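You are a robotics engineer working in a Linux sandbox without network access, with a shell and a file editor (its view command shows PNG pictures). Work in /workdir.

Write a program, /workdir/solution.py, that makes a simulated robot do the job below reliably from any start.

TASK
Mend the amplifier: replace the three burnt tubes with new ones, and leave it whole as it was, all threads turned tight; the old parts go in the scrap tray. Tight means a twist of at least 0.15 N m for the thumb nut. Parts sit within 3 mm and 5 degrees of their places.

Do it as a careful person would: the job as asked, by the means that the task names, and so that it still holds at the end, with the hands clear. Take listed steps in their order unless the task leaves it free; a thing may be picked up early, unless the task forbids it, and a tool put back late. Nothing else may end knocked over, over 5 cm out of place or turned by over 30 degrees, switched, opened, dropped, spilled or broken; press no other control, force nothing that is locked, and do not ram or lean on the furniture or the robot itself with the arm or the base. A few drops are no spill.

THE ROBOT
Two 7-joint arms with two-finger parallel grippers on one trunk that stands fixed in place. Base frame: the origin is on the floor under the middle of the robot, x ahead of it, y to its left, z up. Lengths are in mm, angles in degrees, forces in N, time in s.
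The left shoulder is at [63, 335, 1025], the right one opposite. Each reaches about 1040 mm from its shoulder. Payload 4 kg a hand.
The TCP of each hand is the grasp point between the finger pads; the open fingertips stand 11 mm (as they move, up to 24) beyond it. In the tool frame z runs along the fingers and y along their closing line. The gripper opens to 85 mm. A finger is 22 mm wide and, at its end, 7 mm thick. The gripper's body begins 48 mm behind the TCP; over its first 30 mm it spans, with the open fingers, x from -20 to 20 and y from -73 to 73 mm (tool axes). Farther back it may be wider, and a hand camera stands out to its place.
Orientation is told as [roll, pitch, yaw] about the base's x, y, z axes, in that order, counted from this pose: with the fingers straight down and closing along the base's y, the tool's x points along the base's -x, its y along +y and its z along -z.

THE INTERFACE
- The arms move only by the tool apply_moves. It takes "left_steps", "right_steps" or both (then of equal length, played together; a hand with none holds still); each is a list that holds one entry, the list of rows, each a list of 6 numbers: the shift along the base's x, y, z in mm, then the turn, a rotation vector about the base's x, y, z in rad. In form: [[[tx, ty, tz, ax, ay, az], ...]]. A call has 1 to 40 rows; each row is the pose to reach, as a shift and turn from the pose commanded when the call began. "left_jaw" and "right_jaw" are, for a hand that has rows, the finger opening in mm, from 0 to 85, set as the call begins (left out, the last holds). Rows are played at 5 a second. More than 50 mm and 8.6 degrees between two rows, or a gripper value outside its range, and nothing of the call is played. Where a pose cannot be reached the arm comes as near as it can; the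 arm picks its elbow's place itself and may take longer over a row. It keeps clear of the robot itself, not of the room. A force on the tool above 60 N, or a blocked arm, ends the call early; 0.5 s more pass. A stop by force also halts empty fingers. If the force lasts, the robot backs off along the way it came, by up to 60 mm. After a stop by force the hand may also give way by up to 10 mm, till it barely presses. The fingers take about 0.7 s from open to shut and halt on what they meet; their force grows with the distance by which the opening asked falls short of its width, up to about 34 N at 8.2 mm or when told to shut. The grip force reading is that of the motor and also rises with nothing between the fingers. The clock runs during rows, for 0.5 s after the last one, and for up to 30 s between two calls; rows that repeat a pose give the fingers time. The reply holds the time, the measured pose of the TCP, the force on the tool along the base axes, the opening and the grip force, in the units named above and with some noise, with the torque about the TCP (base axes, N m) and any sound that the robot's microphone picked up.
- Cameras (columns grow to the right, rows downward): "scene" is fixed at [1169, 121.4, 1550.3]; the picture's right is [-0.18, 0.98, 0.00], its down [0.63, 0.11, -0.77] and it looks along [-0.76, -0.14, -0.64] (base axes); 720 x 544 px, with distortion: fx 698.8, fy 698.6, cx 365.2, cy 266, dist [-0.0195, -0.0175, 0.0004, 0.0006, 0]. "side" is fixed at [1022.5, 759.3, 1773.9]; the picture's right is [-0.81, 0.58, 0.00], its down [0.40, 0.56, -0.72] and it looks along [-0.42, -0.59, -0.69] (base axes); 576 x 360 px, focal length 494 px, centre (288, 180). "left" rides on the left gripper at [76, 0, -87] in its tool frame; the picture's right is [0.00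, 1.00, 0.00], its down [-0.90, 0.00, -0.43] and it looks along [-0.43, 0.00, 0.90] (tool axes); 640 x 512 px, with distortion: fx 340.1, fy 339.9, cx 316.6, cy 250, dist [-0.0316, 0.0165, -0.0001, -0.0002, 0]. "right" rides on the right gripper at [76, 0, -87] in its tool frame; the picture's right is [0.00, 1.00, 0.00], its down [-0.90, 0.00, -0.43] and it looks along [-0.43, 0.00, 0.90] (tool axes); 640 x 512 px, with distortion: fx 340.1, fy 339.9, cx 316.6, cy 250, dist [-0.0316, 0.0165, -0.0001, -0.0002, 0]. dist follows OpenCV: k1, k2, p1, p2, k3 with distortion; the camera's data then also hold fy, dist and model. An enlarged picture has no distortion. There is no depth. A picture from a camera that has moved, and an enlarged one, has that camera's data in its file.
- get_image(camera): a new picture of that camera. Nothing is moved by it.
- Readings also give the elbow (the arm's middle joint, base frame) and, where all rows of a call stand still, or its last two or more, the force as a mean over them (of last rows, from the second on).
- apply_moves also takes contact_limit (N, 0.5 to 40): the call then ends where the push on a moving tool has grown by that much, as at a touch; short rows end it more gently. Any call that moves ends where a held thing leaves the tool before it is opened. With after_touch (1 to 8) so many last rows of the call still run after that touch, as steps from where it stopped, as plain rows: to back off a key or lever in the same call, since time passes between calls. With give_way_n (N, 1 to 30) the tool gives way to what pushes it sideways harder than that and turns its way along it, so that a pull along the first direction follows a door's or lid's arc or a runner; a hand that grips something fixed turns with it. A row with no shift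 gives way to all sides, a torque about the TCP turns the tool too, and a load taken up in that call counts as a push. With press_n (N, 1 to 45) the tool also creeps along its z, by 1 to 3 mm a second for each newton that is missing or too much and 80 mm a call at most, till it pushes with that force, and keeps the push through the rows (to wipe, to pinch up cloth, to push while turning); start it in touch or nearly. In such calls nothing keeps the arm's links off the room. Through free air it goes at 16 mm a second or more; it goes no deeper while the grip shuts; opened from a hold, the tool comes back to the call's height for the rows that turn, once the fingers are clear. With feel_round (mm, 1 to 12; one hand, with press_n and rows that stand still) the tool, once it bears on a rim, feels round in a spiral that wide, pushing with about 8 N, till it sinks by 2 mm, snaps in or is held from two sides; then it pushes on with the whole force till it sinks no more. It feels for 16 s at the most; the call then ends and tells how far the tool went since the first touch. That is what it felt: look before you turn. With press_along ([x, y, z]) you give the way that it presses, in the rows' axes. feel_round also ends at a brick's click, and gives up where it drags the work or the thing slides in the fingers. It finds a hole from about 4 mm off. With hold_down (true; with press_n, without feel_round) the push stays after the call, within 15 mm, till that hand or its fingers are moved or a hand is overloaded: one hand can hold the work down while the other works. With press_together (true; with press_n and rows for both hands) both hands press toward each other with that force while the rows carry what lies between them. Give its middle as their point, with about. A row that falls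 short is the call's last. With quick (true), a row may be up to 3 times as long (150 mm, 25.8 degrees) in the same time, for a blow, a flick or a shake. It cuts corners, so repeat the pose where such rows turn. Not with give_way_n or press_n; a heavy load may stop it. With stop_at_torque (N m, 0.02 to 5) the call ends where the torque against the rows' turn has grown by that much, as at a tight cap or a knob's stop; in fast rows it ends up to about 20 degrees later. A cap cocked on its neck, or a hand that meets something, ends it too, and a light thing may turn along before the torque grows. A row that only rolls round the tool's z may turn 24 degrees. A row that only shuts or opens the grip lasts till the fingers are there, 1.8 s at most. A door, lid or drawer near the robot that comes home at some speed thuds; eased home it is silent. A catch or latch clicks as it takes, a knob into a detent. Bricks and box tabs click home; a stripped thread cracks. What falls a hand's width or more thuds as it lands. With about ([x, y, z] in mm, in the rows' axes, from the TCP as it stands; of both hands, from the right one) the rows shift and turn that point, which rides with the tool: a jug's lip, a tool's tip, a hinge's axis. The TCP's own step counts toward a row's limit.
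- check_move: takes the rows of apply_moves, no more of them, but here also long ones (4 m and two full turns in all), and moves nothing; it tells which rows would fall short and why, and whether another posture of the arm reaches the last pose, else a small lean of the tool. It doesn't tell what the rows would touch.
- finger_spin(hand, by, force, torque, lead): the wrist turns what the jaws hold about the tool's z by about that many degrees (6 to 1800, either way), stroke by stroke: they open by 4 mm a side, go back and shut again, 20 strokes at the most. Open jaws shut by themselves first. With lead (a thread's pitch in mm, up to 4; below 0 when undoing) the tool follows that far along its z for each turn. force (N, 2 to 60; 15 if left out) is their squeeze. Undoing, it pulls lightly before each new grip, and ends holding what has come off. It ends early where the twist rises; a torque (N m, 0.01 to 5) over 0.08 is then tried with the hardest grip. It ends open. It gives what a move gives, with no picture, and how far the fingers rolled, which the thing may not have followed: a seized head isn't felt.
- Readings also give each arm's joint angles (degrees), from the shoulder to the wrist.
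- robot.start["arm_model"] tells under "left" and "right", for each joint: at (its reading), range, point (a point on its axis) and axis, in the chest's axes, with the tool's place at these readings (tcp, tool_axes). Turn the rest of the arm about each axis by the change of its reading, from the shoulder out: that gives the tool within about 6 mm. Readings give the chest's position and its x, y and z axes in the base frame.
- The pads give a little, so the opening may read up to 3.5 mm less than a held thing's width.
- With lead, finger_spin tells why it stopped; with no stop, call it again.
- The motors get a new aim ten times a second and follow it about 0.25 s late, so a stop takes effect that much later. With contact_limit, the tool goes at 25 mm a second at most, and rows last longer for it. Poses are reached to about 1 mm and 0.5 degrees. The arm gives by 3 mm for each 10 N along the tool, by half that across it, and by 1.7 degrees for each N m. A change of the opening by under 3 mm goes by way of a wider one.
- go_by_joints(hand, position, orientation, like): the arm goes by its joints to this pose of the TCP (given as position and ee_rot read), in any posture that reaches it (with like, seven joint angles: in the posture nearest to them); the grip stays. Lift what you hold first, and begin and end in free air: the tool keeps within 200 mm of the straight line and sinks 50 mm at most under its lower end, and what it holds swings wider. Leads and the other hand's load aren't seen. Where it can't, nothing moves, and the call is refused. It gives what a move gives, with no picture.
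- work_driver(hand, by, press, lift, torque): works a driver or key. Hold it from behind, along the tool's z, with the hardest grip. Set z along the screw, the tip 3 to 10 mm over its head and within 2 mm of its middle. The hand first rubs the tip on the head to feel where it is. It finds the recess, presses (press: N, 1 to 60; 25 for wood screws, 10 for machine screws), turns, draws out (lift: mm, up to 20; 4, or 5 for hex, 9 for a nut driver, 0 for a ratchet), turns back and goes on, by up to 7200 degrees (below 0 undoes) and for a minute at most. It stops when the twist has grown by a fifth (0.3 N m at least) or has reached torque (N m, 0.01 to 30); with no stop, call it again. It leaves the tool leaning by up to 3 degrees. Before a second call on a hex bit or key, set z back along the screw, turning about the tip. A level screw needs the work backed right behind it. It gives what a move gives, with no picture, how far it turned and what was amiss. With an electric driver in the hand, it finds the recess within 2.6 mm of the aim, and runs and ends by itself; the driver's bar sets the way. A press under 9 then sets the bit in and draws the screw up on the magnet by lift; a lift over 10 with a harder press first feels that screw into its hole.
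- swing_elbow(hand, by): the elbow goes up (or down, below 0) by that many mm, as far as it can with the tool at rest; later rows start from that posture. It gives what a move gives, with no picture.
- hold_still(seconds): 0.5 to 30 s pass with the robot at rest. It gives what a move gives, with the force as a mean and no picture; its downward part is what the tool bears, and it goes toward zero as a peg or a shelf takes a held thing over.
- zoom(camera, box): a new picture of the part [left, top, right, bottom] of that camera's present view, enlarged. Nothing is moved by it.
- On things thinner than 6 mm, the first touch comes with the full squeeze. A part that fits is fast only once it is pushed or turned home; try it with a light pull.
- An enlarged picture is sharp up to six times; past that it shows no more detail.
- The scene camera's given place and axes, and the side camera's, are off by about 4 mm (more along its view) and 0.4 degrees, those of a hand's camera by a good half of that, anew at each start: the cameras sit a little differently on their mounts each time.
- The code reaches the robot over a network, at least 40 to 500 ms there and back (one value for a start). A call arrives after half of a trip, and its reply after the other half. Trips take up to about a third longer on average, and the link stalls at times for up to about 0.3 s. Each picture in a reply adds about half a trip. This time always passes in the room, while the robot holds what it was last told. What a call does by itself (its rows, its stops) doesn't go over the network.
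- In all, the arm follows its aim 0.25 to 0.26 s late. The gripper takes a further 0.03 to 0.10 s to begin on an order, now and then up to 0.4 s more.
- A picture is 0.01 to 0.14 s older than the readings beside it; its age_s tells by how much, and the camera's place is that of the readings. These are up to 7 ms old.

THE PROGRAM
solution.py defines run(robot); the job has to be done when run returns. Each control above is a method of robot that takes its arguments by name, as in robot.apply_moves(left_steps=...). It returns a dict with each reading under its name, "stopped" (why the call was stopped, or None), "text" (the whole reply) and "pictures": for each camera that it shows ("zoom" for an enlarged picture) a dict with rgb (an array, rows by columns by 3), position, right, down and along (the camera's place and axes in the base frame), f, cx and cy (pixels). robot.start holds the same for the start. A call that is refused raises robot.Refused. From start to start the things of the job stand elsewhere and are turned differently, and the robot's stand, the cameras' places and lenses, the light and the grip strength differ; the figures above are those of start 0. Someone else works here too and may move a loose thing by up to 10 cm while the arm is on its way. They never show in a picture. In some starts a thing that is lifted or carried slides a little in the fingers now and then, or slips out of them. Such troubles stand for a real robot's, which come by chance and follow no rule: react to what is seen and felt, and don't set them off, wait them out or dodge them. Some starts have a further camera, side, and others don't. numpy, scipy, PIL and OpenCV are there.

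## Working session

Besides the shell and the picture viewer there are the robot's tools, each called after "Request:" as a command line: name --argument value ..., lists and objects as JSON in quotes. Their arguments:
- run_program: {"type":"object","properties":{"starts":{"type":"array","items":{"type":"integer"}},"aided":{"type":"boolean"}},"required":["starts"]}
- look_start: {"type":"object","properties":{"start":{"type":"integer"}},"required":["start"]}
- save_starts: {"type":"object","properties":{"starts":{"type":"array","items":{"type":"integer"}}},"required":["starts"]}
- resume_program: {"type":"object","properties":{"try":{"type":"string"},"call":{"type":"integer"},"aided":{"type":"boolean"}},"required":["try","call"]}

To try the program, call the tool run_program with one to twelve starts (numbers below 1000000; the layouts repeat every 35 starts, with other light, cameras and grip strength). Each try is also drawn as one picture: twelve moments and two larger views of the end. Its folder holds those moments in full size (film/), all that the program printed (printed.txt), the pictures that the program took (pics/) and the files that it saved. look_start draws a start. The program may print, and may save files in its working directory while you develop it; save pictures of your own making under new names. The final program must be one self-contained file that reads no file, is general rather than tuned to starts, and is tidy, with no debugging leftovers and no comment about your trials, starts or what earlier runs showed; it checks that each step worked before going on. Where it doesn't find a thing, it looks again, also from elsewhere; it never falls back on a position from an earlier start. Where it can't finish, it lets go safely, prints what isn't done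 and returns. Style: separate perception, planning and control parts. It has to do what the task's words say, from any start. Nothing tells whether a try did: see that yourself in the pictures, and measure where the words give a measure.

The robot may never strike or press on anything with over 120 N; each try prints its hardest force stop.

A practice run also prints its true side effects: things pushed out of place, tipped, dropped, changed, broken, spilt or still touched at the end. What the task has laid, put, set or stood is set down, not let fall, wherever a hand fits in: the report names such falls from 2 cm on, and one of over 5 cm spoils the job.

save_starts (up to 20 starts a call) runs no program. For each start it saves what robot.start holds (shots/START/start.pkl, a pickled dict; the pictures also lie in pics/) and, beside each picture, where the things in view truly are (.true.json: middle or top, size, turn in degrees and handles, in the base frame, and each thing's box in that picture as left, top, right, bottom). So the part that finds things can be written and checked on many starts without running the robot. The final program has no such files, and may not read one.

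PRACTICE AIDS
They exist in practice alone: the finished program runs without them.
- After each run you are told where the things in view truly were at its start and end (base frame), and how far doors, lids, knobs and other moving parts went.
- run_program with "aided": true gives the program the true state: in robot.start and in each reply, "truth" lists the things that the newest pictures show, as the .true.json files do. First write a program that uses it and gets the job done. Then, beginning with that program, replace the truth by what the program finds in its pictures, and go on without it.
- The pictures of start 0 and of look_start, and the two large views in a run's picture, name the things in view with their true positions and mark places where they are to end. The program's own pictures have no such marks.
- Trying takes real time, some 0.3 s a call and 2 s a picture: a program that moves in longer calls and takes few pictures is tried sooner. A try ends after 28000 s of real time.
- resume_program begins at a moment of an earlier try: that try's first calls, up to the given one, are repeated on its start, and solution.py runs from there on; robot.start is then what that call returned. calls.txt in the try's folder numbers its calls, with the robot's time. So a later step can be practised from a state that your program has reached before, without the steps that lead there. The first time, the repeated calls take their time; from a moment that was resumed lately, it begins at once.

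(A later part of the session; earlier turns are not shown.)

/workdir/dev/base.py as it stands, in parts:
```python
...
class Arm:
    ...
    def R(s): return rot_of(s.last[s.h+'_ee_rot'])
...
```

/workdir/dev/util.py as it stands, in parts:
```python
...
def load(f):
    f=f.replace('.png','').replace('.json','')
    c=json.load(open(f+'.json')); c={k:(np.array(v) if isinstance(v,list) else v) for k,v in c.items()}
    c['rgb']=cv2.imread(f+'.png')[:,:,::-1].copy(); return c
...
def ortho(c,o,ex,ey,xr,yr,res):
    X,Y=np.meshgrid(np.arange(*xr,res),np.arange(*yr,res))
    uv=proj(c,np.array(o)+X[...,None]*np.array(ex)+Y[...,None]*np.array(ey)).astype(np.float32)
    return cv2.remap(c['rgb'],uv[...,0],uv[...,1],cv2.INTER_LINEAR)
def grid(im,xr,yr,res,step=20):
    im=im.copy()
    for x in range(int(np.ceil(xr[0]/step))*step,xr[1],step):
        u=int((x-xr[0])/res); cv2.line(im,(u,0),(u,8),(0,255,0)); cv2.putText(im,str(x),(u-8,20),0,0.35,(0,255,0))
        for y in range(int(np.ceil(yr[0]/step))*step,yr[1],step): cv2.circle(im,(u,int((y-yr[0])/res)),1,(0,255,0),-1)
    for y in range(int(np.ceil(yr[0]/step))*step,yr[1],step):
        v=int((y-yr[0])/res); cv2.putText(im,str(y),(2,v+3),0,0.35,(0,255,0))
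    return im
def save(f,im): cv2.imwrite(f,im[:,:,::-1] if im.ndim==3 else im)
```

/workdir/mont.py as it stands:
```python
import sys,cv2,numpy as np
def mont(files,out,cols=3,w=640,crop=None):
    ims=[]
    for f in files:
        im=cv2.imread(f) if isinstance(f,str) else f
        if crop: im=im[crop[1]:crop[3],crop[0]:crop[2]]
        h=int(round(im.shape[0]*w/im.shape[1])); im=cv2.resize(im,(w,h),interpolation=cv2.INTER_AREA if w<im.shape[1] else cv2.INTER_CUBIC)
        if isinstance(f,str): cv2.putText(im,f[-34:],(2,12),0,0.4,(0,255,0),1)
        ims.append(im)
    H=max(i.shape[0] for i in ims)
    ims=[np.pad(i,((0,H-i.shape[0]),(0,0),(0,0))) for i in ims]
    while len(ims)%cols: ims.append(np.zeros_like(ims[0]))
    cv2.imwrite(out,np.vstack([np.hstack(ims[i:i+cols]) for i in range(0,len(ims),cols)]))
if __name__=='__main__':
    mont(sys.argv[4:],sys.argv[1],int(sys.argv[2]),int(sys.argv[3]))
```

Request:
run_program --starts '[0]'

```text
start 0: the program ran to its end; ended at 66 s after 25 calls; force stops 0; side effects: none; picture: runs/008_start0/film.png
truly, at the start (base frame, mm): headphone amplifier middle [625.0, -8.0, 880.0], turned -85.0 degrees; tube guard middle [601.0, -10.0, 938.0], turned -85.0 degrees; tube middle [604.0, 236.0, 839.0], turned -160.0 degrees; tube middle [565.0, 304.0, 837.0], turned -54.0 degrees; tube middle [614.0, 301.0, 811.0], turned -102.0 degrees; tube middle [608.0, -91.0, 879.0], turned -85.0 degrees; thumb nut middle [601.0, -10.0, 951.0], turned -85.0 degrees; burnt tube middle [594.0, 72.0, 892.0], turned -85.0 degrees; burnt tube middle [598.0, 26.0, 890.0], turned -85.0 degrees; burnt tube middle [605.0, -50.0, 879.0], turned -85.0 degrees; tamp scrap top [625.0, -281.0, 804.0], turned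 -82.0 degrees; scrap tray middle [625.0, -281.0, 815.0], turned -82.0 degrees
truly, at the end (base frame, mm): headphone amplifier middle [625.0, -8.0, 880.0], turned -85.0 degrees; tube guard middle [601.0, -10.0, 938.0], turned -85.0 degrees; tube middle [604.0, 236.0, 839.0], turned -160.0 degrees; tube middle [565.0, 304.0, 837.0], turned -54.0 degrees; tube middle [614.0, 301.0, 811.0], turned -102.0 degrees; tube middle [608.0, -91.0, 879.0], turned -85.0 degrees; thumb nut middle [601.0, -10.0, 951.0], turned -85.0 degrees; burnt tube middle [594.0, 72.0, 892.0], turned -85.0 degrees; burnt tube middle [598.0, 26.0, 890.0], turned -85.0 degrees; burnt tube middle [605.0, -50.0, 879.0], turned -85.0 degrees; tamp scrap top [625.0, -281.0, 804.0], turned -82.0 degrees; scrap tray middle [625.0, -281.0, 815.0], turned -82.0 degrees; memory stick middle [792.0, -245.0, 807.0], turned -88.0 degrees; memory stick middle [843.0, -245.0, 807.0], turned -91.0 degrees; memory tray middle [820.0, -180.0, 806.0], turned -90.0 degrees; memory stick middle [791.0, -96.0, 807.0], turned -90.0 degrees
truly, parts that move: battery tester test button slides from 0 (shut) to 3 (open) mm: -0 at the start, -0 to -0 on the way, -0 at the end
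9] [0.0, 0.1, -73.0] [-11.7, 63.4, -114.7, 77.6, 66.3, 117.5, 175.3] [420.8, 418.7, 1218.6]
 19.1 [ 478.5  149.5 1058.9] [0.0, 0.1, -73.0] [-11.7, 63.3, -114.6, 77.6, 66.2, 117.5, 175.3] [421.0, 419.7, 1215.6]
   >> [] None
back 25.1 [ 420.2 -250.3 1099.6] [-0.1, 0.1, -0.1] [-112.6, -28.8, -87.9, 86.7, -28.7, 94.0, -157.3] [130.1, -133.5, 1390.5]
L [600, 70, 1000] 5 29.8 [ 600.3   70.2 1001.8] [0.0, -44.9, 5.2] [-0.7, 44.2, -70.4, 100.5, 92.1, 73.7, 76.3] [347.1, 343.7, 1331.0]
L [660, -150, 1000] 10 32.2 [ 652.9 -106.7 1000.5] [0.2, -45.2, 9.0] [28.8, 58.8, -60.5, 60.2, 94.0, 83.9, 87.6] [379.7, 167.7, 1247.7]
L [570, 150, 1000] -12 35.1 [567.  145.6 998.5] [-0.2, -45.0, -12.0] [-29.2, 40.4, -83.4, 118.8, 97.2, 54.0, 88.1] [289.1, 468.1, 1350.5]
L [600, 300, 960] 0 36.9 [596.8 301.1 959.3] [-0.2, -44.9, -0.1] [-46.6, 44.9, -80.2, 123.0, 106.6, 50.6, 85.9] [253.4, 551.2, 1324.6]
L [600, 300, 960] -30 38.8 [601.6 299.  960.4] [0.2, -45.0, -29.8] [-61.2, 55.1, -85.6, 116.0, 85.2, 31.4, 144.0] [214.6, 635.8, 1271.0]
L [600, 300, 960] 30 41.5 [599.8 300.5 960.4] [-0.4, -45.0, 30.0] [-23.6, 44.4, -71.1, 113.3, 95.2, 76.2, 61.6] [320.4, 456.6, 1329.9]
L [600, 300, 960] 70 43.5 [600.8 300.7 959.2] [0.6, -45.0, 69.6] [-3.2, 52.8, -58.4, 83.9, 78.8, 101.3, 45.8] [393.2, 355.7, 1282.9]
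L [520, 200, 960] -60 48.1 [518.1 199.2 960.3] [0.1, -45.0, -59.9] [-56.3, 72.9, -103.3, 117.3, 72.5, 48.6, 174.8] [271.4, 670.2, 1154.9]
 50.8 [ 401.4  351.4 1100.3] [-0.3, 0.0, 0.0] [-62.9, 35.2, -101.9, 90.8, 34.3, 96.0, 142.6] [156.2, 547.8, 1373.1]
R [600, 70, 1000] 5 53.6 [600.4  70.1 998.4] [0.0, -45.1, 5.1] [-93.0, -62.4, -90.1, 86.5, -67.3, 46.7, -173.1] [68.8, 45.1, 1213.3]
R [570, 150, 1000] -12 55.0 [595.1  82.3 999.1] [0.2, -45.1, 2.2] [-95.2, -80.1, -65.8, 83.6, -86.0, 70.0, -175.2] [88.0, 84.2, 1090.7]
R [620, -190, 1000] 18 57.2 [ 619.4 -187.3 1001.3] [-0.3, -45.2, 18.3] [-119.1, -63.5, -73.8, 113.0, -103.1, 81.5, -102.9] [237.0, 5.1, 1204.4]
R [550, -190, 1000] 0 58.6 [ 552.1 -190.7  999.3] [0.2, -44.9, -0.2] [-103.7, -69.0, -63.2, 121.7, -94.1, 72.8, -124.4] [144.0, 56.4, 1168.2]
R [620, -330, 960] 0 60.1 [ 619.8 -329.9  960.5] [0.3, -44.9, -0.2] [-131.1, -66.3, -76.4, 119.3, -106.6, 77.9, -102.0] [306.7, -33.3, 1189.3]
 63.7 [ 617.6 -329.7  960. ] [44.8, 0.0, -90.1] [-138.9, -31.0, -118.1, 119.8, -101.6, 31.0, -175.6] [217.0, -174.9, 1382.8]
 65.9 [ 617.1 -328.8  957.7] [34.4, 31.5, -128.3] [-174.7, -19.8, -169.2, 121.7, -140.3, 8.5, -176.5] [201.5, -298.6, 1419.8]
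```

```bash
cd /workdir; D=$(ls -d runs/* | tail -1); head -c 1500 $D/printed.txt; python3 mont.py m.png 3 640 $(ls $D/pics/*.png | grep -v -e 000_ | tail -9)
```

```text
   >> [] None
view 14.1 [ 480.3  -62.1 1181.8] [0.2, -56.4, 89.7] [1.1, 15.9, -0.1, 88.2, -57.4, 81.2, -79.0] [174.1, -333.3, 1428.1]
 14.1 [ 480.3  148.2 1061.1] [0.0, -0.1, -0.1] [24.5, 20.4, 1.9, 78.5, -0.6, 81.0, 157.4] [197.4, 276.8, 1418.5]
 17.4 [ 478.7  149.7 1058.9] [0.0, 0.1, -73.0] [-11.7, 63.4, -114.7, 77.6, 66.3, 117.5, 175.3] [420.8, 418.7, 1218.6]
 19.1 [ 478.5  149.5 1058.9] [0.0, 0.1, -73.0] [-11.7, 63.3, -114.6, 77.6, 66.2, 117.5, 175.3] [421.0, 419.7, 1215.6]
   >> [] None
back 25.1 [ 420.2 -250.3 1099.6] [-0.1, 0.1, -0.1] [-112.6, -28.8, -87.9, 86.7, -28.7, 94.0, -157.3] [130.1, -133.5, 1390.5]
L [600, 70, 1000] 5 29.8 [ 600.3   70.2 1001.8] [0.0, -44.9, 5.2] [-0.7, 44.2, -70.4, 100.5, 92.1, 73.7, 76.3] [347.1, 343.7, 1331.0]
L [660, -150, 1000] 10 32.2 [ 652.9 -106.7 1000.5] [0.2, -45.2, 9.0] [28.8, 58.8, -60.5, 60.2, 94.0, 83.9, 87.6] [379.7, 167.7, 1247.7]
L [570, 150, 1000] -12 35.1 [567.  145.6 998.5] [-0.2, -45.0, -12.0] [-29.2, 40.4, -83.4, 118.8, 97.2, 54.0, 88.1] [289.1, 468.1, 1350.5]
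L [600, 300, 960] 0 36.9 [596.8 301.1 959.3] [-0.2, -44.9, -0.1] [-46.6, 44.9, -80.2, 123.0, 106.6, 50.6, 85.9] [253.4, 551.2, 1324.6]
L [600, 300, 960] -30 38.8 [601.6 299.  960.4] [0.2, -45.0, -29.8] [-61.2, 55.1, -85.6, 116.0, 85.2, 31.4, 144.0] [214.6, 635.8, 1271.0]
L [600, 300, 960] 30 41.5 [599.8 300.5 960.4] [-0.4, -45.0, 30.0] [-23.6, 44.4, -71.1, 113.3, 95.2, 76.2, 61.6] [320.4, 456.6, 1329.9]
L [600, 300, 960] 70 43.5 [600.8 300.7 959.2] [0.6, -45.0, 69.6
```

View /workdir/m.png

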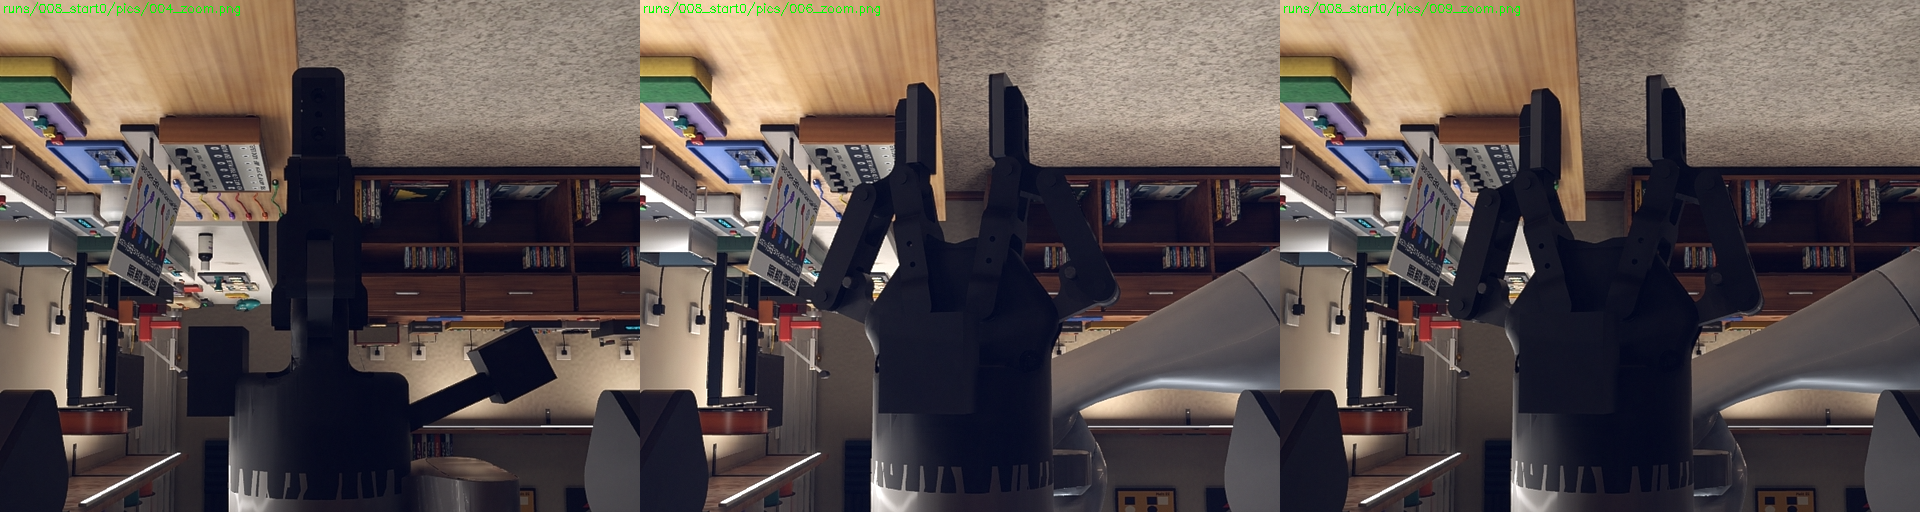

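```bash
cd /workdir/dev; cat > m2.py <<'E'
from util import *
from scipy.spatial.transform import Rotation as Rot
R0=np.diag([-1,1,-1.])
out=[]
for f,p,rpy,ax,off in [('004',[480.3,148.2,1061.1],[0,-0.1,-0.1],0,[0,-10,0]),('006',[478.7,149.7,1058.9],[0,0.1,-73],1,[-11,0,0]),('009',[478.5,149.5,1058.9],[0,0.1,-73],1,[-11,0,0])]:
    c=load(f'../runs/008_start0/pics/{f}_zoom'); R=Rot.from_euler('xyz',rpy,degrees=True).as_matrix()@R0
    xr=(-80,110) if ax==0 else (-75,75);yr=(-160,35)
    im=ortho(c,np.array(p)+R@off,R[:,ax],R[:,2],xr,yr,0.27)
    im=(255*(im/255.)**0.45).astype(np.uint8)
    out.append(grid(im,xr,yr,0.27,10))
save('../m.png',np.hstack(out))
E
python3 m2.py
```

```text
(no output)
```

View /workdir/m.png

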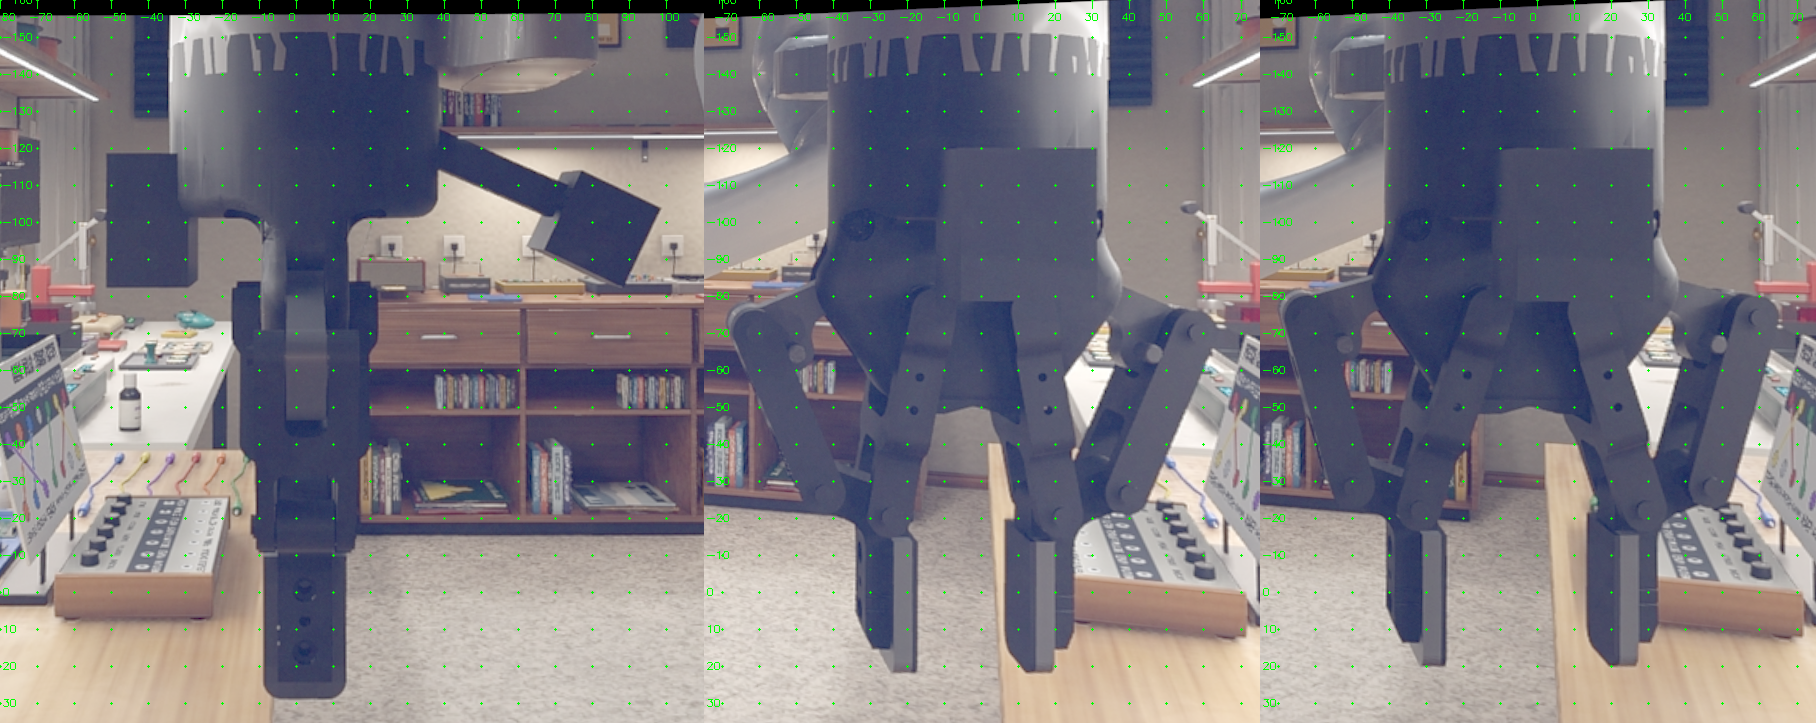

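```bash
cd /workdir; mkdir -p src; cat > src/00_head.py <<'E'
"""Mend a tube amplifier with a two-armed robot.

The thumb nut and the tube guard come off, the three burnt tubes go to the scrap tray, the new
tubes go into their sockets, and guard and nut go back on. Lengths are in mm, angles in degrees.

The file has five parts: geometry, the shapes of the parts, perception, planning and control.
"""
import cv2
import numpy as np
from scipy import ndimage, optimize
from scipy.spatial.transform import Rotation

# ======================================================================================
# Geometry
# ======================================================================================

UP = np.array([0.0, 0.0, 1.0])
TOOL_DOWN = np.diag([-1.0, 1.0, -1.0])


def unit(v):
    v = np.asarray(v, float)
    return v / np.maximum(np.linalg.norm(v, axis=-1, keepdims=True), 1e-12)


def spin(axis, degrees):
    return Rotation.from_rotvec(unit(axis) * np.radians(degrees)).as_matrix()


def yawed(degrees):
    return spin(UP, degrees)


def heading(degrees):
    return np.array([np.cos(np.radians(degrees)), np.sin(np.radians(degrees)), 0.0])


def bearing(v):
    return float(np.degrees(np.arctan2(v[1], v[0])))


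def wrapped(degrees):
    return (degrees + 180.0) % 360.0 - 180.0


def angle_between(a, b):
    return float(np.degrees(np.arccos(np.clip(unit(a) @ unit(b), -1.0, 1.0))))


def rotvec(rotation):
    return Rotation.from_matrix(rotation).as_rotvec()


def from_rotvec(v):
    return Rotation.from_rotvec(v).as_matrix()


def turn_onto(a, b):
    """The smallest rotation that takes direction a to direction b."""
    return spin(np.cross(a, b) + 1e-12, angle_between(a, b))


def tool_axes(yaw, lean=0.0):
    """Tool axes at this yaw. A positive lean points the fingers ahead and lowers the camera."""
    return yawed(yaw) @ spin([0, 1, 0], -lean) @ TOOL_DOWN


class Pose:
    """A place and a rotation; a @ b chains two poses."""

    def __init__(self, p, R=None):
        self.p = np.array(p, float)
        self.R = np.eye(3) if R is None else np.array(R, float)

    def __matmul__(self, other):
        return Pose(self.p + self.R @ other.p, self.R @ other.R)

    def inverse(self):
        return Pose(-self.R.T @ self.p, self.R.T)

    def point(self, local):
        return np.asarray(local, float) @ self.R.T + self.p

    def local(self, point):
        return (np.asarray(point, float) - self.p) @ self.R

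    def shifted(self, shift):
        return Pose(self.p + shift, self.R)

    def raised(self, height):
        return self.shifted(UP * height)

    def at_height(self, z):
        return self.raised(z - self.p[2])

    def toward(self, other, share):
        return Pose(self.p + (other.p - self.p) * share,
                    from_rotvec(rotvec(other.R @ self.R.T) * share) @ self.R)

    def gap(self, other):
        """Distance and angle to another pose."""
        return (float(np.linalg.norm(other.p - self.p)),
                float(np.degrees(np.linalg.norm(rotvec(other.R @ self.R.T)))))

    @property
    def axis(self):
        return self.R[:, 2]

    @property
    def yaw(self):
        return bearing(self.R[:, 0])

E
cat > src/40_kin.py <<'E'

class Kinematics:
    """An arm as ball, hinge and ball joint, measured from the robot's own model of it."""

    ELBOW_SWINGS = (20.0, 35.0, 5.0, 50.0, 65.0)

    def __init__(self, model, chest):
        axes, points = np.array(model["axis"], float), np.array(model["point"], float)
        self.limits = np.array(model["range"], float)
        self.shoulder = chest.point([points[0][0], points[0][1], points[1][2]])
        self.outward = np.sign(self.shoulder[1])
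        self.upper = abs((points[3] - points[1]) @ axes[2])
        self.fore = abs((points[5] - points[3]) @ axes[4])
        self.hand = np.linalg.norm(np.array(model["tcp"]) - points[5])
        straighten, self.signs = np.eye(3), np.ones(7)
        for i, (axis, reading) in enumerate(zip(axes, model["at"])):
            self.signs[i] = np.sign((straighten @ axis)[1 if i % 2 else 2])
            straighten = straighten @ spin(axis, -reading)
        self.flange = straighten @ np.array(model["tool_axes"], float).T

    def wrist(self, pose):
        return pose.p - self.hand * pose.axis

    def slack(self, pose):
        """How much farther the wrist could go from the shoulder."""
        return self.upper + self.fore - np.linalg.norm(self.wrist(pose) - self.shoulder)

    def tool_rotation(self, joints):
        R = np.eye(3)
        for i, angle in enumerate(np.asarray(joints) * self.signs):
            R = R @ spin([0, 1, 0] if i % 2 else UP, angle)
        return R @ self.flange

    def solve(self, pose, swing):
        """Joint angles with the elbow swung outward by this angle from its highest place."""
        line = self.wrist(pose) - self.shoulder
        span = min(np.linalg.norm(line), self.upper + self.fore - 0.5)
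        line = unit(line)
        high = unit(UP - line * line[2])
        aside = np.cos(np.radians(swing)) * high + np.sin(np.radians(swing)) * self.outward * np.cross(high, line)
        along = (span ** 2 + self.upper ** 2 - self.fore ** 2) / (2 * span)
        elbow = along * line + np.sqrt(max(self.upper ** 2 - along ** 2, 0.0)) * aside
        upper, fore, hinge = unit(elbow), unit(span * line - elbow), np.cross(aside, line)
        first = np.column_stack([np.cross(hinge, upper), hinge, upper])
        last = np.column_stack([np.cross(hinge, fore), hinge, fore]).T @ pose.R @ self.flange.T
        angles = self._ball(first) + [angle_between(upper, fore)] + self._ball(last)
        return np.array(angles) * self.signs

    @staticmethod
    def _ball(R):
        return list(np.degrees([np.arctan2(R[1, 2], R[0, 2]), np.arccos(np.clip(R[2, 2], -1, 1)),
                                np.arctan2(R[2, 1], -R[2, 0])]))

    def margin(self, joints):
        """Degrees that are left to the nearest joint limit, or to a straight wrist."""
        room = np.minimum(joints - self.limits[:, 0], self.limits[:, 1] - joints)
        return min(np.delete(room, 3).min(), self.limits[3, 1] - joints[3], abs(joints[5]) - 5.0)

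    def posture(self, poses):
        """The elbow swing that suits all these poses best: (margin, joints at the first pose)."""
        best = None
        for rank, swing in enumerate(self.ELBOW_SWINGS):
            joints = [self.solve(pose, swing) for pose in poses]
            margin = min(self.margin(q) for q in joints)
            if best is None or min(margin, 25.0) - 2 * rank > best[0]:
                best = (min(margin, 25.0) - 2 * rank, margin, joints[0])
        return best[1], best[2]

    def comfort(self, poses):
        """Above zero where the arm can take all these poses; the larger, the easier."""
        slack = min(self.slack(pose) for pose in poses) - 8.0
        return slack if slack < 0 else min(slack / 2, self.posture(poses)[0] - 5.0)

E
cat > src/50_hand.py <<'E'

# ======================================================================================
# Control
# ======================================================================================

class Trouble(Exception):
    """A step did not work out; the message says what is wrong."""


class Hand:
    """One arm with its gripper and camera."""

    ROW_SECONDS = 0.2
    MAX_ROWS = 40

    def __init__(self, robot, name, readings):
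        self.robot, self.name, self.readings = robot, name, readings
        start = robot.start
        chest = Pose(start["chest position"], np.array(start["chest axes"], float).T)
        self.arm = Kinematics(start["arm_model"][name], chest)
        self.mount = Pose([0, 0, 0])

    def call(self, control, **arguments):
        reply = getattr(self.robot, control)(**arguments)
        self.readings.update({k: v for k, v in reply.items() if k.startswith(("left_", "right_"))})
        return reply

    def reading(self, key):
        return np.array(self.readings[f"{self.name}_{key}"], float)

    @property
    def pose(self):
        turn = Rotation.from_euler("xyz", self.reading("ee_rot"), degrees=True).as_matrix()
        return Pose(self.reading("position"), turn @ TOOL_DOWN)

    @property
    def opening(self):
        return float(self.reading("opening"))

    def force(self):
        """The force on the tool at rest, as a mean."""
        self.call("hold_still", seconds=0.5)
        return self.reading("ft_force")

    def play(self, rows, jaw=None, **options):
        options[f"{self.name}_steps"] = [[[float(v) for v in row] for row in rows]]
        if jaw is not None:
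            options[f"{self.name}_jaw"] = float(np.clip(jaw, 0, 85))
        return self.call("apply_moves", **options)

    def set_jaw(self, jaw):
        self.play([np.zeros(6)] * 2, jaw)
        return self.opening

    @staticmethod
    def rows_to(origin, poses):
        return [np.r_[pose.p - origin.p, rotvec(pose.R @ origin.R.T)] for pose in poses]

    def sample(self, waypoints, speed, turn_speed):
        """Poses, one a row, along straight pieces through the waypoints; the ends are eased."""
        points = [self.pose] + list(waypoints)
        times = [0.0]
        for a, b in zip(points, points[1:]):
            distance, angle = a.gap(b)
            times.append(times[-1] + max(distance / speed, angle / turn_speed, 1e-6))
        full = int(np.ceil(times[-1] / self.ROW_SECONDS))
        steps = np.array([0.5] + [1.0] * (full - 1) + [0.5, 0.2]) if full > 1 else np.array([0.7, 0.3])
        poses = []
        for t in np.cumsum(steps) / steps.sum() * times[-1]:
            i = min(int(np.searchsorted(times, t)), len(times) - 1)
            poses.append(points[i - 1].toward(points[i], (t - times[i - 1]) / (times[i] - times[i - 1])))
        return poses

    def glide(self, *waypoints, jaw=None, speed=150.0, turn_speed=38.0, **options):
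        """Go through the waypoints. Returns why the move was stopped, or None."""
        poses = self.sample(waypoints, speed, turn_speed)
        origin = self.pose
        while poses:
            count = 1
            while count < min(len(poses), self.MAX_ROWS) and origin.gap(poses[count])[1] < 170.0:
                count += 1
            part, poses = poses[:count], poses[count:]
            stopped = self.play(self.rows_to(origin, part), jaw, **options)["stopped"]
            if stopped:
                return stopped
            origin, jaw = self.pose, None
            if poses and np.any(np.array(origin.gap(part[-1])) > (15.0, 4.0)):
                return "the arm fell short"
            origin = part[-1]
        return None

    def settle(self, pose, within=0.35, tries=3):
        """Take out what is left of the distance to a pose."""
        for _ in range(tries):
            distance, angle = self.pose.gap(pose)
            if distance < within and angle < within:
                break
            self.glide(pose, speed=60.0)
        return self.pose.gap(pose)[0]

    def jump(self, pose, also=()):
        """Go by the joints, through free air, in a posture that suits the poses to come too."""
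        like = self.arm.posture([pose, *also])[1]
        angles = Rotation.from_matrix(pose.R @ TOOL_DOWN).as_euler("xyz", degrees=True)
        self.call("go_by_joints", hand=self.name, position=[float(v) for v in pose.p],
                  orientation=[float(v) for v in angles], like=[float(v) for v in like])

    def winding(self, start, goal):
        """Waypoints on a straight line that turn the way round that the wrist's range allows."""
        roll_from = self.arm.posture([start])[1][6]
        roll_from += 360.0 * round((self.reading("joint angles")[6] - roll_from) / 360.0) * (self.pose.gap(start)[1] < 45)
        q0, q1 = self.arm.posture([start])[1], self.arm.posture([goal])[1]
        q0[6] = roll_from
        swing = turn_onto(start.axis, goal.axis)
        roll = np.degrees(rotvec(goal.R @ (swing @ start.R).T) @ goal.axis)
        expected, R = 0.0, start.R
        for share in np.linspace(0.125, 1.0, 8):
            following = self.arm.tool_rotation(q0 + (q1 - q0) * share)
            expected += np.degrees(rotvec(following @ R.T) @ following[:, 2])
            R = following
        roll += 360.0 * round((expected - roll) / 360.0)
        count = max(1, int(np.ceil(abs(roll) / 45.0)))
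        return [Pose(start.p + (goal.p - start.p) * s, from_rotvec(rotvec(swing) * s) @ start.R @ yawed(roll * s))
                for s in np.arange(1, count + 1) / count]

E
cat > dev/k1.py <<'E'
exec(open('../src/00_head.py').read()+open('../src/40_kin.py').read())
import pickle,time
np.set_printoptions(precision=1,suppress=True)
st=pickle.load(open('../shots/0/start.pkl','rb'))
for h in('left','right'):
    k=Kinematics(st['arm_model'][h],Pose(st['chest position']))
    print(k.shoulder,k.upper,k.fore,k.hand,k.signs,k.flange.round(3))
    P=Pose(st[h+'_position'],TOOL_DOWN)
    print(st[h+'_joint angles'])
    for s in(-10,0,10,20): q=k.solve(P,s);print(s,q,Pose(P.p,k.tool_rotation(q)).gap(P))
t=time.time();print(k.comfort([Pose([600,-10,950],tool_axes(-85))]),time.time()-t,k.slack(Pose([652.4,-7.9,1014],TOOL_DOWN)))
E
cd dev; python3 k1.py
```

```text
[  60.1  329.9 1024.7] 420.75166 314.4026799999999 309.50008077543373 [-1.  1.  1.  1.  1.  1.  1.] [[-1. -0.  0.]
 [ 0. -1. -0.]
 [ 0. -0.  1.]]
[33.1, 5.8, -0.3, 71.0, 0.0, 103.3, 146.6]
-10 [ 72.5   7.8  47.4  71.   -5.9 103.6 153.2] (0.0, 1.345385959989972e-07)
0 [ 33.6   5.7   0.   71.   -0.  103.3 146.4] (0.0, 1.482892373746996e-07)
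10 [ -5.4   7.8 -47.4  71.    5.9 103.6 139.6] (0.0, 1.5746996376202384e-07)
20 [-20.1  12.1 -70.6  71.   11.8 104.6 132.9] (0.0, 1.612514449436758e-07)
[  60.1 -330.1 1024.7] 420.73229000000003 314.43847 309.5003231016084 [ 1.  1. -1.  1. -1.  1. -1.] [[-1. -0.  0.]
 [-0. -1. -0.]
 [ 0. -0.  1.]]
[-19.9, 13.5, -51.9, 78.2, 10.6, 93.2, 149.4]
-10 [ 52.   10.2  40.3  79.4  -6.6  92.8 167.5] (0.0, 0.0025741595229879146)
0 [ 19.8   8.2  -0.   79.4  -0.   92.4 160.2] (0.0, 0.002192096137016091)
10 [-12.5  10.2 -40.3  79.4   6.6  92.8 153. ] (0.0, 0.0016704988476139056)
20 [-28.1  14.5 -64.   79.4  13.   94.  145.8] (0.0, 0.0010508108364390412)
28.277552901001798 0.0030770301818847656 -2.3343335997836903
```

```bash
cd /workdir; cat > dev/aid.py <<'E'
import pickle,time
np.set_printoptions(precision=1,suppress=True)
LOG=[]
def snap(H,tag,box=None):
    r=H.call('get_image',camera=H.name) if box is None else H.call('zoom',camera=H.name,box=[float(b) for b in box])
    pic=dict(list(r['pictures'].values())[0]); 
    pic.update(tag=tag,hand=H.name,tcp=H.pose.p,R=H.pose.R,opening=H.opening,truth=r.get('truth'),joints=H.reading('joint angles'))
    LOG.append(pic); return pic
def dump():
    for p in LOG:
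        if 'rgb' in p: p['png']=cv2.imencode('.png',p.pop('rgb'))[1]
    pickle.dump(LOG,open('log.pkl','wb'))
def show(H,tag=''):
    print(tag,H.name,H.reading('position'),H.reading('ee_rot'),'F',H.reading('ft_force'),'T',list(H.readings[H.name+'_ft_torque']),'op',H.opening,'q',H.reading('joint angles').round())
def cam_pose(cam,yaw,lean):
    R=tool_axes(yaw,lean); return Pose(np.array(cam,float)-R@[76,0,-87],R)
def pix(H,P):
    l=H.pose.local(P)-[76,0,-87]; z=l@[-0.431,0,0.9024]
    return np.array([316.6+340*l[1]/z,250+340*(l@[-0.9024,0,-0.431])/z]),z
def box_at(H,P,size):
    c,z=pix(H,P); h=max(43,340*size/z/2); w=h*1.25
    c=np.clip(c,[w,h],[640-w,512-h])
    return [c[0]-w,c[1]-h,c[0]+w,c[1]+h]
def look_pose(target,dist,yaw,elev):
    R=tool_axes(yaw,64.5-elev-8); d=yawed(yaw)@[np.cos(np.radians(elev)),0,-np.sin(np.radians(elev))]
    return Pose(np.array(target)-d*dist-R@[76,0,-87],R)
def go(H,P,**k):
    return H.glide(*H.winding(H.pose,P),**k)
def known(name):
    out={}
    for p in LOG:
        for t in p['truth'] or []:
            if t['name']==name: out[t['size'][0],t['centre'][2]>870]=t
    return out
E
cat > dev/c1.py <<'E'
def run(robot):
    rd=dict(robot.start); L=Hand(robot,'left',rd); R=Hand(robot,'right',rd)
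    try:
        L.glide(L.pose.at_height(1170)); L.jump(Pose([400,400,1150],tool_axes(50)))
        R.glide(R.pose.at_height(1170))
        for c,y,l in [([400,-330,1230],-25,5),([400,-100,1230],5,5)]:
            R.jump(cam_pose(c,y,l)); show(R); snap(R,'over')
        N=np.array(list(known('thumb nut').values())[0]['centre'])
        for y,e,d in [(0,60,220),(-90,65,190),(-180,85,190),(-270,65,190)]:
            P=look_pose(N,d,y,e)
            if R.arm.comfort([P])<0: print('no',y); continue
            go(R,P); show(R,'amp'); snap(R,'amp')
        R.jump(Pose([380,-420,1130],tool_axes(-50)))
        for c,y,l in [([400,400,1120],35,18),([400,230,1120],10,18),([400,40,1120],-5,18),([560,120,1140],-90,0),([600,300,1140],-90,0),([600,480,1140],-90,0),([600,200,1140],90,0),([560,20,1140],90,0)]:
            P=cam_pose(c,y,l)
            if abs(L.arm.posture([P])[1][6]-L.reading('joint angles')[6])>150: L.jump(P)
            else: go(L,P)
            show(L,'scan'); snap(L,'scan')
        ts=[t for k,t in known('tube').items() if not k[1] and t['tilt']==0 and L.arm.slack(Pose(t['centre'],TOOL_DOWN).raised(60))>15]
        print(ts)
        for t in ts[:2]:
            c=np.array(t['centre']);h=t['size'][2]
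            top=c+UP*h/2
            P=Pose(top-UP*5,tool_axes(bearing(c-L.arm.shoulder)+90))
            L.jump(P.raised(100));L.set_jaw(50)
            pic=snap(L,'pre',box_at(L,c,120))
            t2=[u for u in pic['truth'] if u['name']=='tube' and u['size']==t['size'] and u['centre'][2]<870]
            print('was',c,'now',[u['centre'] for u in t2])
            if not t2: continue
            P.p[:2]=t2[0]['centre'][:2]
            L.glide(P.raised(40));L.settle(P.raised(40));L.glide(P,contact_limit=5);print('err',L.pose.p-P.p);L.settle(P);show(L,'at')
            L.set_jaw(0);show(L,'grip')
            def inhand():
                pic=snap(L,'held',[226,225,406,369]); u=[u for u in pic['truth'] if u['name']=='tube' and u['size']==t['size'] and np.linalg.norm(L.pose.p-u['centre'])<90]
                print('  inhand',L.opening,[(L.pose.local(v['centre']),v['tilt']) for v in u])
            inhand()
            for d in ([0,0,30],[0,0,120],[-60,60,120],[-60,-60,120],[0,0,120],[0,0,15]):
                s=L.glide(P.shifted(d))
                if s: print('STOP',s)
                if d[2]<100 or d[1]<0 or s: inhand()
            s=L.glide(P.raised(-3),contact_limit=3);show(L,'down');L.set_jaw(50);L.glide(P.raised(100))
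    finally: dump()
E
cat src/00_head.py src/40_kin.py src/50_hand.py dev/aid.py dev/c1.py > solution.py
```

```text
(no output)
```

Request:
run_program --starts '[1,5]' --aided true

```text
start 1: the program ran to its end; ended at 139 s after 82 calls; force stops 0; side effects: none; picture: runs/009_start1/film.png
truly, at the start (base frame, mm): headphone amplifier middle [588.0, -15.0, 880.0], turned -90.0 degrees; tube guard middle [564.0, -14.0, 938.0], turned -90.0 degrees; tube middle [681.0, 365.0, 839.0], turned 74.0 degrees; tube middle [634.0, 171.0, 851.0], turned -58.0 degrees; tube middle [509.0, 277.0, 826.0], turned -104.0 degrees; tube middle [564.0, -96.0, 879.0], turned -90.0 degrees; thumb nut middle [564.0, -14.0, 951.0], turned -90.0 degrees; burnt tube middle [565.0, 68.0, 892.0], turned -90.0 degrees; burnt tube middle [565.0, 22.0, 890.0], turned -90.0 degrees; burnt tube middle [564.0, -54.0, 879.0], turned -90.0 degrees; tamp scrap top [581.0, -261.0, 804.0], turned -97.0 degrees; tube holder middle [592.0, 241.0, 813.0], turned -83.0 degrees; scrap tray middle [581.0, -261.0, 815.0], turned -97.0 degrees; rechargeable battery middle [746.0, 118.0, 811.0], turned -89.0 degrees; rechargeable battery middle [746.0, 184.0, 811.0], turned -90.0 degrees
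truly, at the end (base frame, mm): headphone amplifier middle [588.0, -15.0, 880.0], turned -90.0 degrees; tube guard middle [564.0, -14.0, 938.0], turned -90.0 degrees; tube middle [681.0, 366.0, 839.0], turned 74.0 degrees; tube middle [703.0, 187.0, 821.0], turned -78.0 degrees; tube middle [509.0, 277.0, 826.0], turned -104.0 degrees; tube middle [564.0, -96.0, 879.0], turned -90.0 degrees; thumb nut middle [564.0, -14.0, 951.0], turned -90.0 degrees; burnt tube middle [565.0, 68.0, 892.0], turned -90.0 degrees; burnt tube middle [565.0, 22.0, 890.0], turned -90.0 degrees; burnt tube middle [564.0, -54.0, 879.0], turned -90.0 degrees; tamp scrap top [581.0, -261.0, 804.0], turned -97.0 degrees; tube holder middle [592.0, 241.0, 813.0], turned -83.0 degrees; rechargeable battery middle [746.0, 184.0, 811.0], turned -90.0 degrees; rechargeable battery middle [746.0, 118.0, 811.0], turned -89.0 degrees; rechargeable battery middle [778.0, 185.0, 811.0], turned -93.0 degrees; rechargeable battery middle [781.0, 117.0, 811.0], turned -91.0 degrees
truly, parts that move: battery tester test button slides from 0 (shut) to 3 (open) mm: -0 at the start, -0 to -0 on the way, -0 at the end; tester cradle contact spring slides from 0 (shut) to 2 (open) mm: -0 at the start, -0 to -0 on the way, -0 at the end
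. ] T [-0.01, -0.06, -0.01] op 85.1 q [  2.  33. -65.  81.  46.  76. 116.]
scan left [ 559.3   43.7 1053.1] [  0.2   0.  -90.1] F [-0.1  0.  -0.2] T [-0.02, -0.01, 0.03] op 85.1 q [  18.   41.  -28.   50.   18.   93. -130.]
scan left [ 600.9  224.9 1052.9] [ -0.1   0.2 -89.7] F [-0.2  0.4  0.3] T [0.01, 0.02, -0.06] op 85.1 q [  -2.   37.  -28.   57.   17.   90. -112.]
scan left [ 599.1  403.3 1053.5] [  0.1  -0.1 -90.2] F [ 0.3 -0.3 -0.4] T [-0.01, 0.02, 0.0] op 85.1 q [-21.  36. -28.  59.  16.  89. -92.]
scan left [ 599.8  276.2 1052.8] [-0.1 -0.2 90. ] F [-0.2  0.   0.5] T [-0.06, -0.01, 0.02] op 85.1 q [ -8.  36. -30.  59.  17.  89.  73.]
scan left [ 559.7   95.4 1053.6] [ 0.3  0.  90. ] F [ 0.4  0.5 -0.1] T [0.0, 0.01, 0.0] op 85.1 q [ 12.  38. -29.  56.  17.  90.  54.]
[{'name': 'tube', 'centre': [681.0, 365.0, 839.0], 'size': [32.0, 32.0, 78.0], 'yaw': 74.0, 'tilt': 0, 'foot_top_z': [800.0, 879.0]}, {'name': 'tube', 'centre': [634.0, 171.0, 851.0], 'size': [30.0, 30.0, 74.0], 'yaw': -58.0, 'tilt': 0, 'foot_top_z': [814.0, 888.0]}, {'name': 'tube', 'centre': [509.0, 277.0, 826.0], 'size': [21.0, 21.0, 53.0], 'yaw': -104.0, 'tilt': 0, 'foot_top_z': [800.0, 853.0]}]
was [681. 365. 839.] now [[681.0, 365.0, 839.0]]
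err [0.  0.7 0.3]
at left [681.4 364.1 872.2] [-0.5 -0.1 93.2] F [0.4 0.9 0.7] T [0.01, 0.03, 0.03] op 50.2 q [-14.  53. -24.  59.  20.  71.  78.]
grip left [681.4 364.1 872.4] [-0.5 -0.1 93.2] F [ 0.1  0.  -0.4] T [-0.01, 0.03, 0.02] op 28.3 q [-14.  53. -24.  59.  20.  71.  78.]
  inhand 28.3 [(array([-0.9,  0.6, 33.4]), 0)]
  inhand 28.3 [(array([-0.7,  0. , 33.6]), 1)]
  inhand 28.3 [(array([-0.7, -0.2, 33.3]), 1)]
  inhand 28.3 [(array([-1.1, -0.1, 32.7]), 1)]
down left [681.5 365.3 872.4] [ 0.1 -0.1 93.2] F [-1.4  0.3  3.1] T [-0.01, 0.02, 0.04] op 28.3 q [-13.  53. -23.  58.  19.  72.  79.]
was [634. 171. 851.] now [[634.0, 171.0, 851.0]]
err [0.1 0.3 0.4]
at left [633.7 171.7 883.5] [-0.1  0.2 74.1] F [-0.2  0.2  0.6] T [0.01, 0.03, -0.03] op 49.8 q [  3.  49. -26.  66.  21.  69.  78.]
grip left [633.7 171.7 883.3] [-0.1  0.2 74.1] F [0.4 0.5 0.9] T [0.0, -0.03, -0.01] op 26.1 q [  3.  49. -26.  66.  21.  69.  78.]
  inhand 26.1 [(array([-0.5, -0.1, 32.3]), 1)]
  inhand 26.1 [(array([-0.2,  0.2, 31.7]), 1)]
  inhand 26.0 [(array([-1.6,  0.3, 32.1]), 7)]
  inhand 26.0 [(array([-1.9,  0.5, 32.2]), 6)]
down left [634.1 171.6 883.7] [ 0.   0.  74.5] F [-0.2  0.5 -0.3] T [-0.01, -0.01, -0.04] op 26.0 q [  4.  49. -25.  65.  20.  69.  77.]

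start 5: the program ran to its end; ended at 142 s after 82 calls; force stops 0; side effects: none; picture: runs/009_start5/film.png
truly, at the start (base frame, mm): headphone amplifier middle [643.0, -88.0, 880.0], turned -85.0 degrees; tube guard middle [620.0, -90.0, 938.0], turned -85.0 degrees; tube middle [623.0, 123.0, 853.0], turned 118.0 degrees; tube middle [714.0, 297.0, 837.0], turned -65.0 degrees; tube middle [784.0, -72.0, 826.0], turned -123.0 degrees; tube middle [627.0, -172.0, 879.0], turned -85.0 degrees; thumb nut middle [620.0, -90.0, 951.0], turned -85.0 degrees; burnt tube middle [612.0, -9.0, 892.0], turned -85.0 degrees; burnt tube middle [616.0, -55.0, 890.0], turned -85.0 degrees; burnt tube middle [623.0, -130.0, 879.0], turned -85.0 degrees; tamp scrap top [666.0, -366.0, 804.0], turned -102.0 degrees; tube holder middle [634.0, 162.0, 813.0], turned -78.0 degrees
truly, at the end (base frame, mm): headphone amplifier middle [643.0, -88.0, 880.0], turned -85.0 degrees; tube guard middle [620.0, -90.0, 938.0], turned -85.0 degrees; tube middle [624.0, 122.0, 853.0], turned 118.0 degrees; tube middle [714.0, 297.0, 837.0], turned -65.0 degrees; tube middle [784.0, -72.0, 826.0], turned -123.0 degrees; tube middle [627.0, -172.0, 879.0], turned -85.0 degrees; thumb nut middle [620.0, -90.0, 951.0], turned -85.0 degrees; burnt tube middle [612.0, -9.0, 892.0], turned -85.0 degrees; burnt tube middle [616.0, -55.0, 890.0], turned -85.0 degrees; burnt tube middle [623.0, -130.0, 879.0], turned -85.0 degrees; tamp scrap top [666.0, -366.0, 804.0], turned -102.0 degrees; tube holder middle [634.0, 162.0, 813.0], turned -78.0 degrees; battery tester test button middle [879.0, 209.0, 827.0], slid to -0.0 (shut 0.0, open 3.0); battery tester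 middle [895.0, 240.0, 818.0], turned -90.0 degrees; tester cradle contact spring middle [917.0, 266.0, 833.0], slid to -0.0 (shut 0.0, open 2.0); rechargeable battery middle [845.0, 84.0, 811.0], turned -90.0 degrees
truly, parts that move: battery tester test button slides from 0 (shut) to 3 (open) mm: -0 at the start, -0 to -0 on the way, -0 at the end; tester cradle contact spring slides from 0 (shut) to 2 (open) mm: -0 at the start, -0 to -0 on the way, -0 at the end
3 -0.7] T [0.01, -0.01, 0.0] op 85.3 q [-39.  21. -74.  97.  36.  66. 127.]
scan left [ 498.    30.6 1061.8] [  0.2 -17.8  -4.9] F [0.3 0.1 0.1] T [0.01, -0.02, 0.02] op 85.3 q [  3.  33. -65.  80.  46.  77. 116.]
scan left [ 559.9   43.9 1053.4] [  0.1  -0.1 -90.2] F [ 0.1 -1.2 -0.5] T [0.03, 0.03, 0.01] op 85.3 q [  18.   41.  -28.   50.   18.   93. -129.]
scan left [ 600.3  225.  1052.8] [  0.1  -0.1 -89.8] F [-0.8  0.2  1.2] T [-0.01, -0.03, 0.0] op 85.3 q [  -2.   37.  -28.   57.   16.   89. -111.]
scan left [ 598.8  402.2 1053.1] [ -0.3   0.1 -89.9] F [-0.5 -0.3 -0.4] T [0.0, -0.01, -0.03] op 85.3 q [-21.  36. -29.  58.  17.  89. -93.]
scan left [ 599.8  275.7 1052.8] [-0.1 -0.1 90.1] F [-0.6  0.1  0.1] T [0.01, 0.02, -0.02] op 85.3 q [ -9.  36. -31.  59.  18.  89.  73.]
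scan left [ 559.5   96.3 1053.6] [ 0.2  0.1 89.7] F [-0.4 -0.4 -1.3] T [0.01, 0.0, -0.04] op 85.3 q [ 11.  38. -31.  56.  18.  90.  54.]
[{'name': 'tube', 'centre': [623.0, 123.0, 853.0], 'size': [32.0, 32.0, 78.0], 'yaw': 118.0, 'tilt': 0, 'foot_top_z': [814.0, 892.0]}, {'name': 'tube', 'centre': [714.0, 297.0, 837.0], 'size': [30.0, 30.0, 74.0], 'yaw': -65.0, 'tilt': 0, 'foot_top_z': [800.0, 875.0]}]
was [623. 123. 853.] now [[623.0, 123.0, 853.0]]
err [-0.7  0.2 -0.4]
at left [623.  123.4 887.3] [ 0.1  0.2 69.8] F [-0.1  0.3  0.4] T [0.0, 0.01, -0.02] op 50.4 q [  8.  50. -26.  64.  20.  71.  78.]
grip left [622.9 123.6 887.4] [-0.5 -0.2 69.8] F [0.2 1.1 1. ] T [0.02, 0.0, -0.01] op 28.0 q [  8.  49. -26.  65.  21.  70.  77.]
  inhand 28.0 [(array([ 0.6, -0. , 34.4]), 1)]
  inhand 28.0 [(array([ 0.7,  0.3, 33.3]), 0)]
  inhand 28.0 [(array([ 0.3, -0.2, 33.8]), 0)]
  inhand 28.0 [(array([ 0.8, -0.5, 34.2]), 0)]
down left [623.8 122.4 887. ] [-0.3 -0.2 69.7] F [0.2 0.5 0.3] T [0.04, 0.01, 0.0] op 28.0 q [  9.  50. -25.  64.  20.  70.  78.]
was [714. 297. 837.] now [[714.0, 297.0, 837.0]]
err [0.2 0.6 0.7]
at left [714.6 297.5 868.6] [ 0.1  0.  87.3] F [0.6 0.8 0.8] T [-0.04, -0.02, -0.01] op 49.7 q [ -4.  58. -20.  47.  18.  77.  82.]
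grip left [714.3 297.4 868.8] [ 0.1  0.  86.8] F [ 0.9  0.6 -0.3] T [-0.03, 0.0, -0.04] op 26.8 q [ -4.  58. -20.  47.  18.  77.  82.]
  inhand 26.8 [(array([ 0.4,  0.2, 31.8]), 1)]
  inhand 26.8 [(array([ 0.6, -0.1, 31.8]), 1)]
  inhand 26.8 [(array([ 0.1,  0.1, 31.5]), 0)]
  inhand 26.8 [(array([-0. , -0.4, 31.4]), 0)]
down left [714.5 297.1 868.9] [-0.2 -0.3 87.4] F [-0.3  0.5  0.2] T [0.03, 0.0, 0.02] op 26.8 q [ -4.  58. -21.  48.  18.  76.  81.]
```

```bash
cd /workdir; ls runs; ls runs/*start5
```

```text
003_start0
004_start0
005_start0
006_start0
007_start0
008_start0
009_start1
009_start5
calls.txt
film
film.png
log.pkl
pics
printed.txt
solution.py
```

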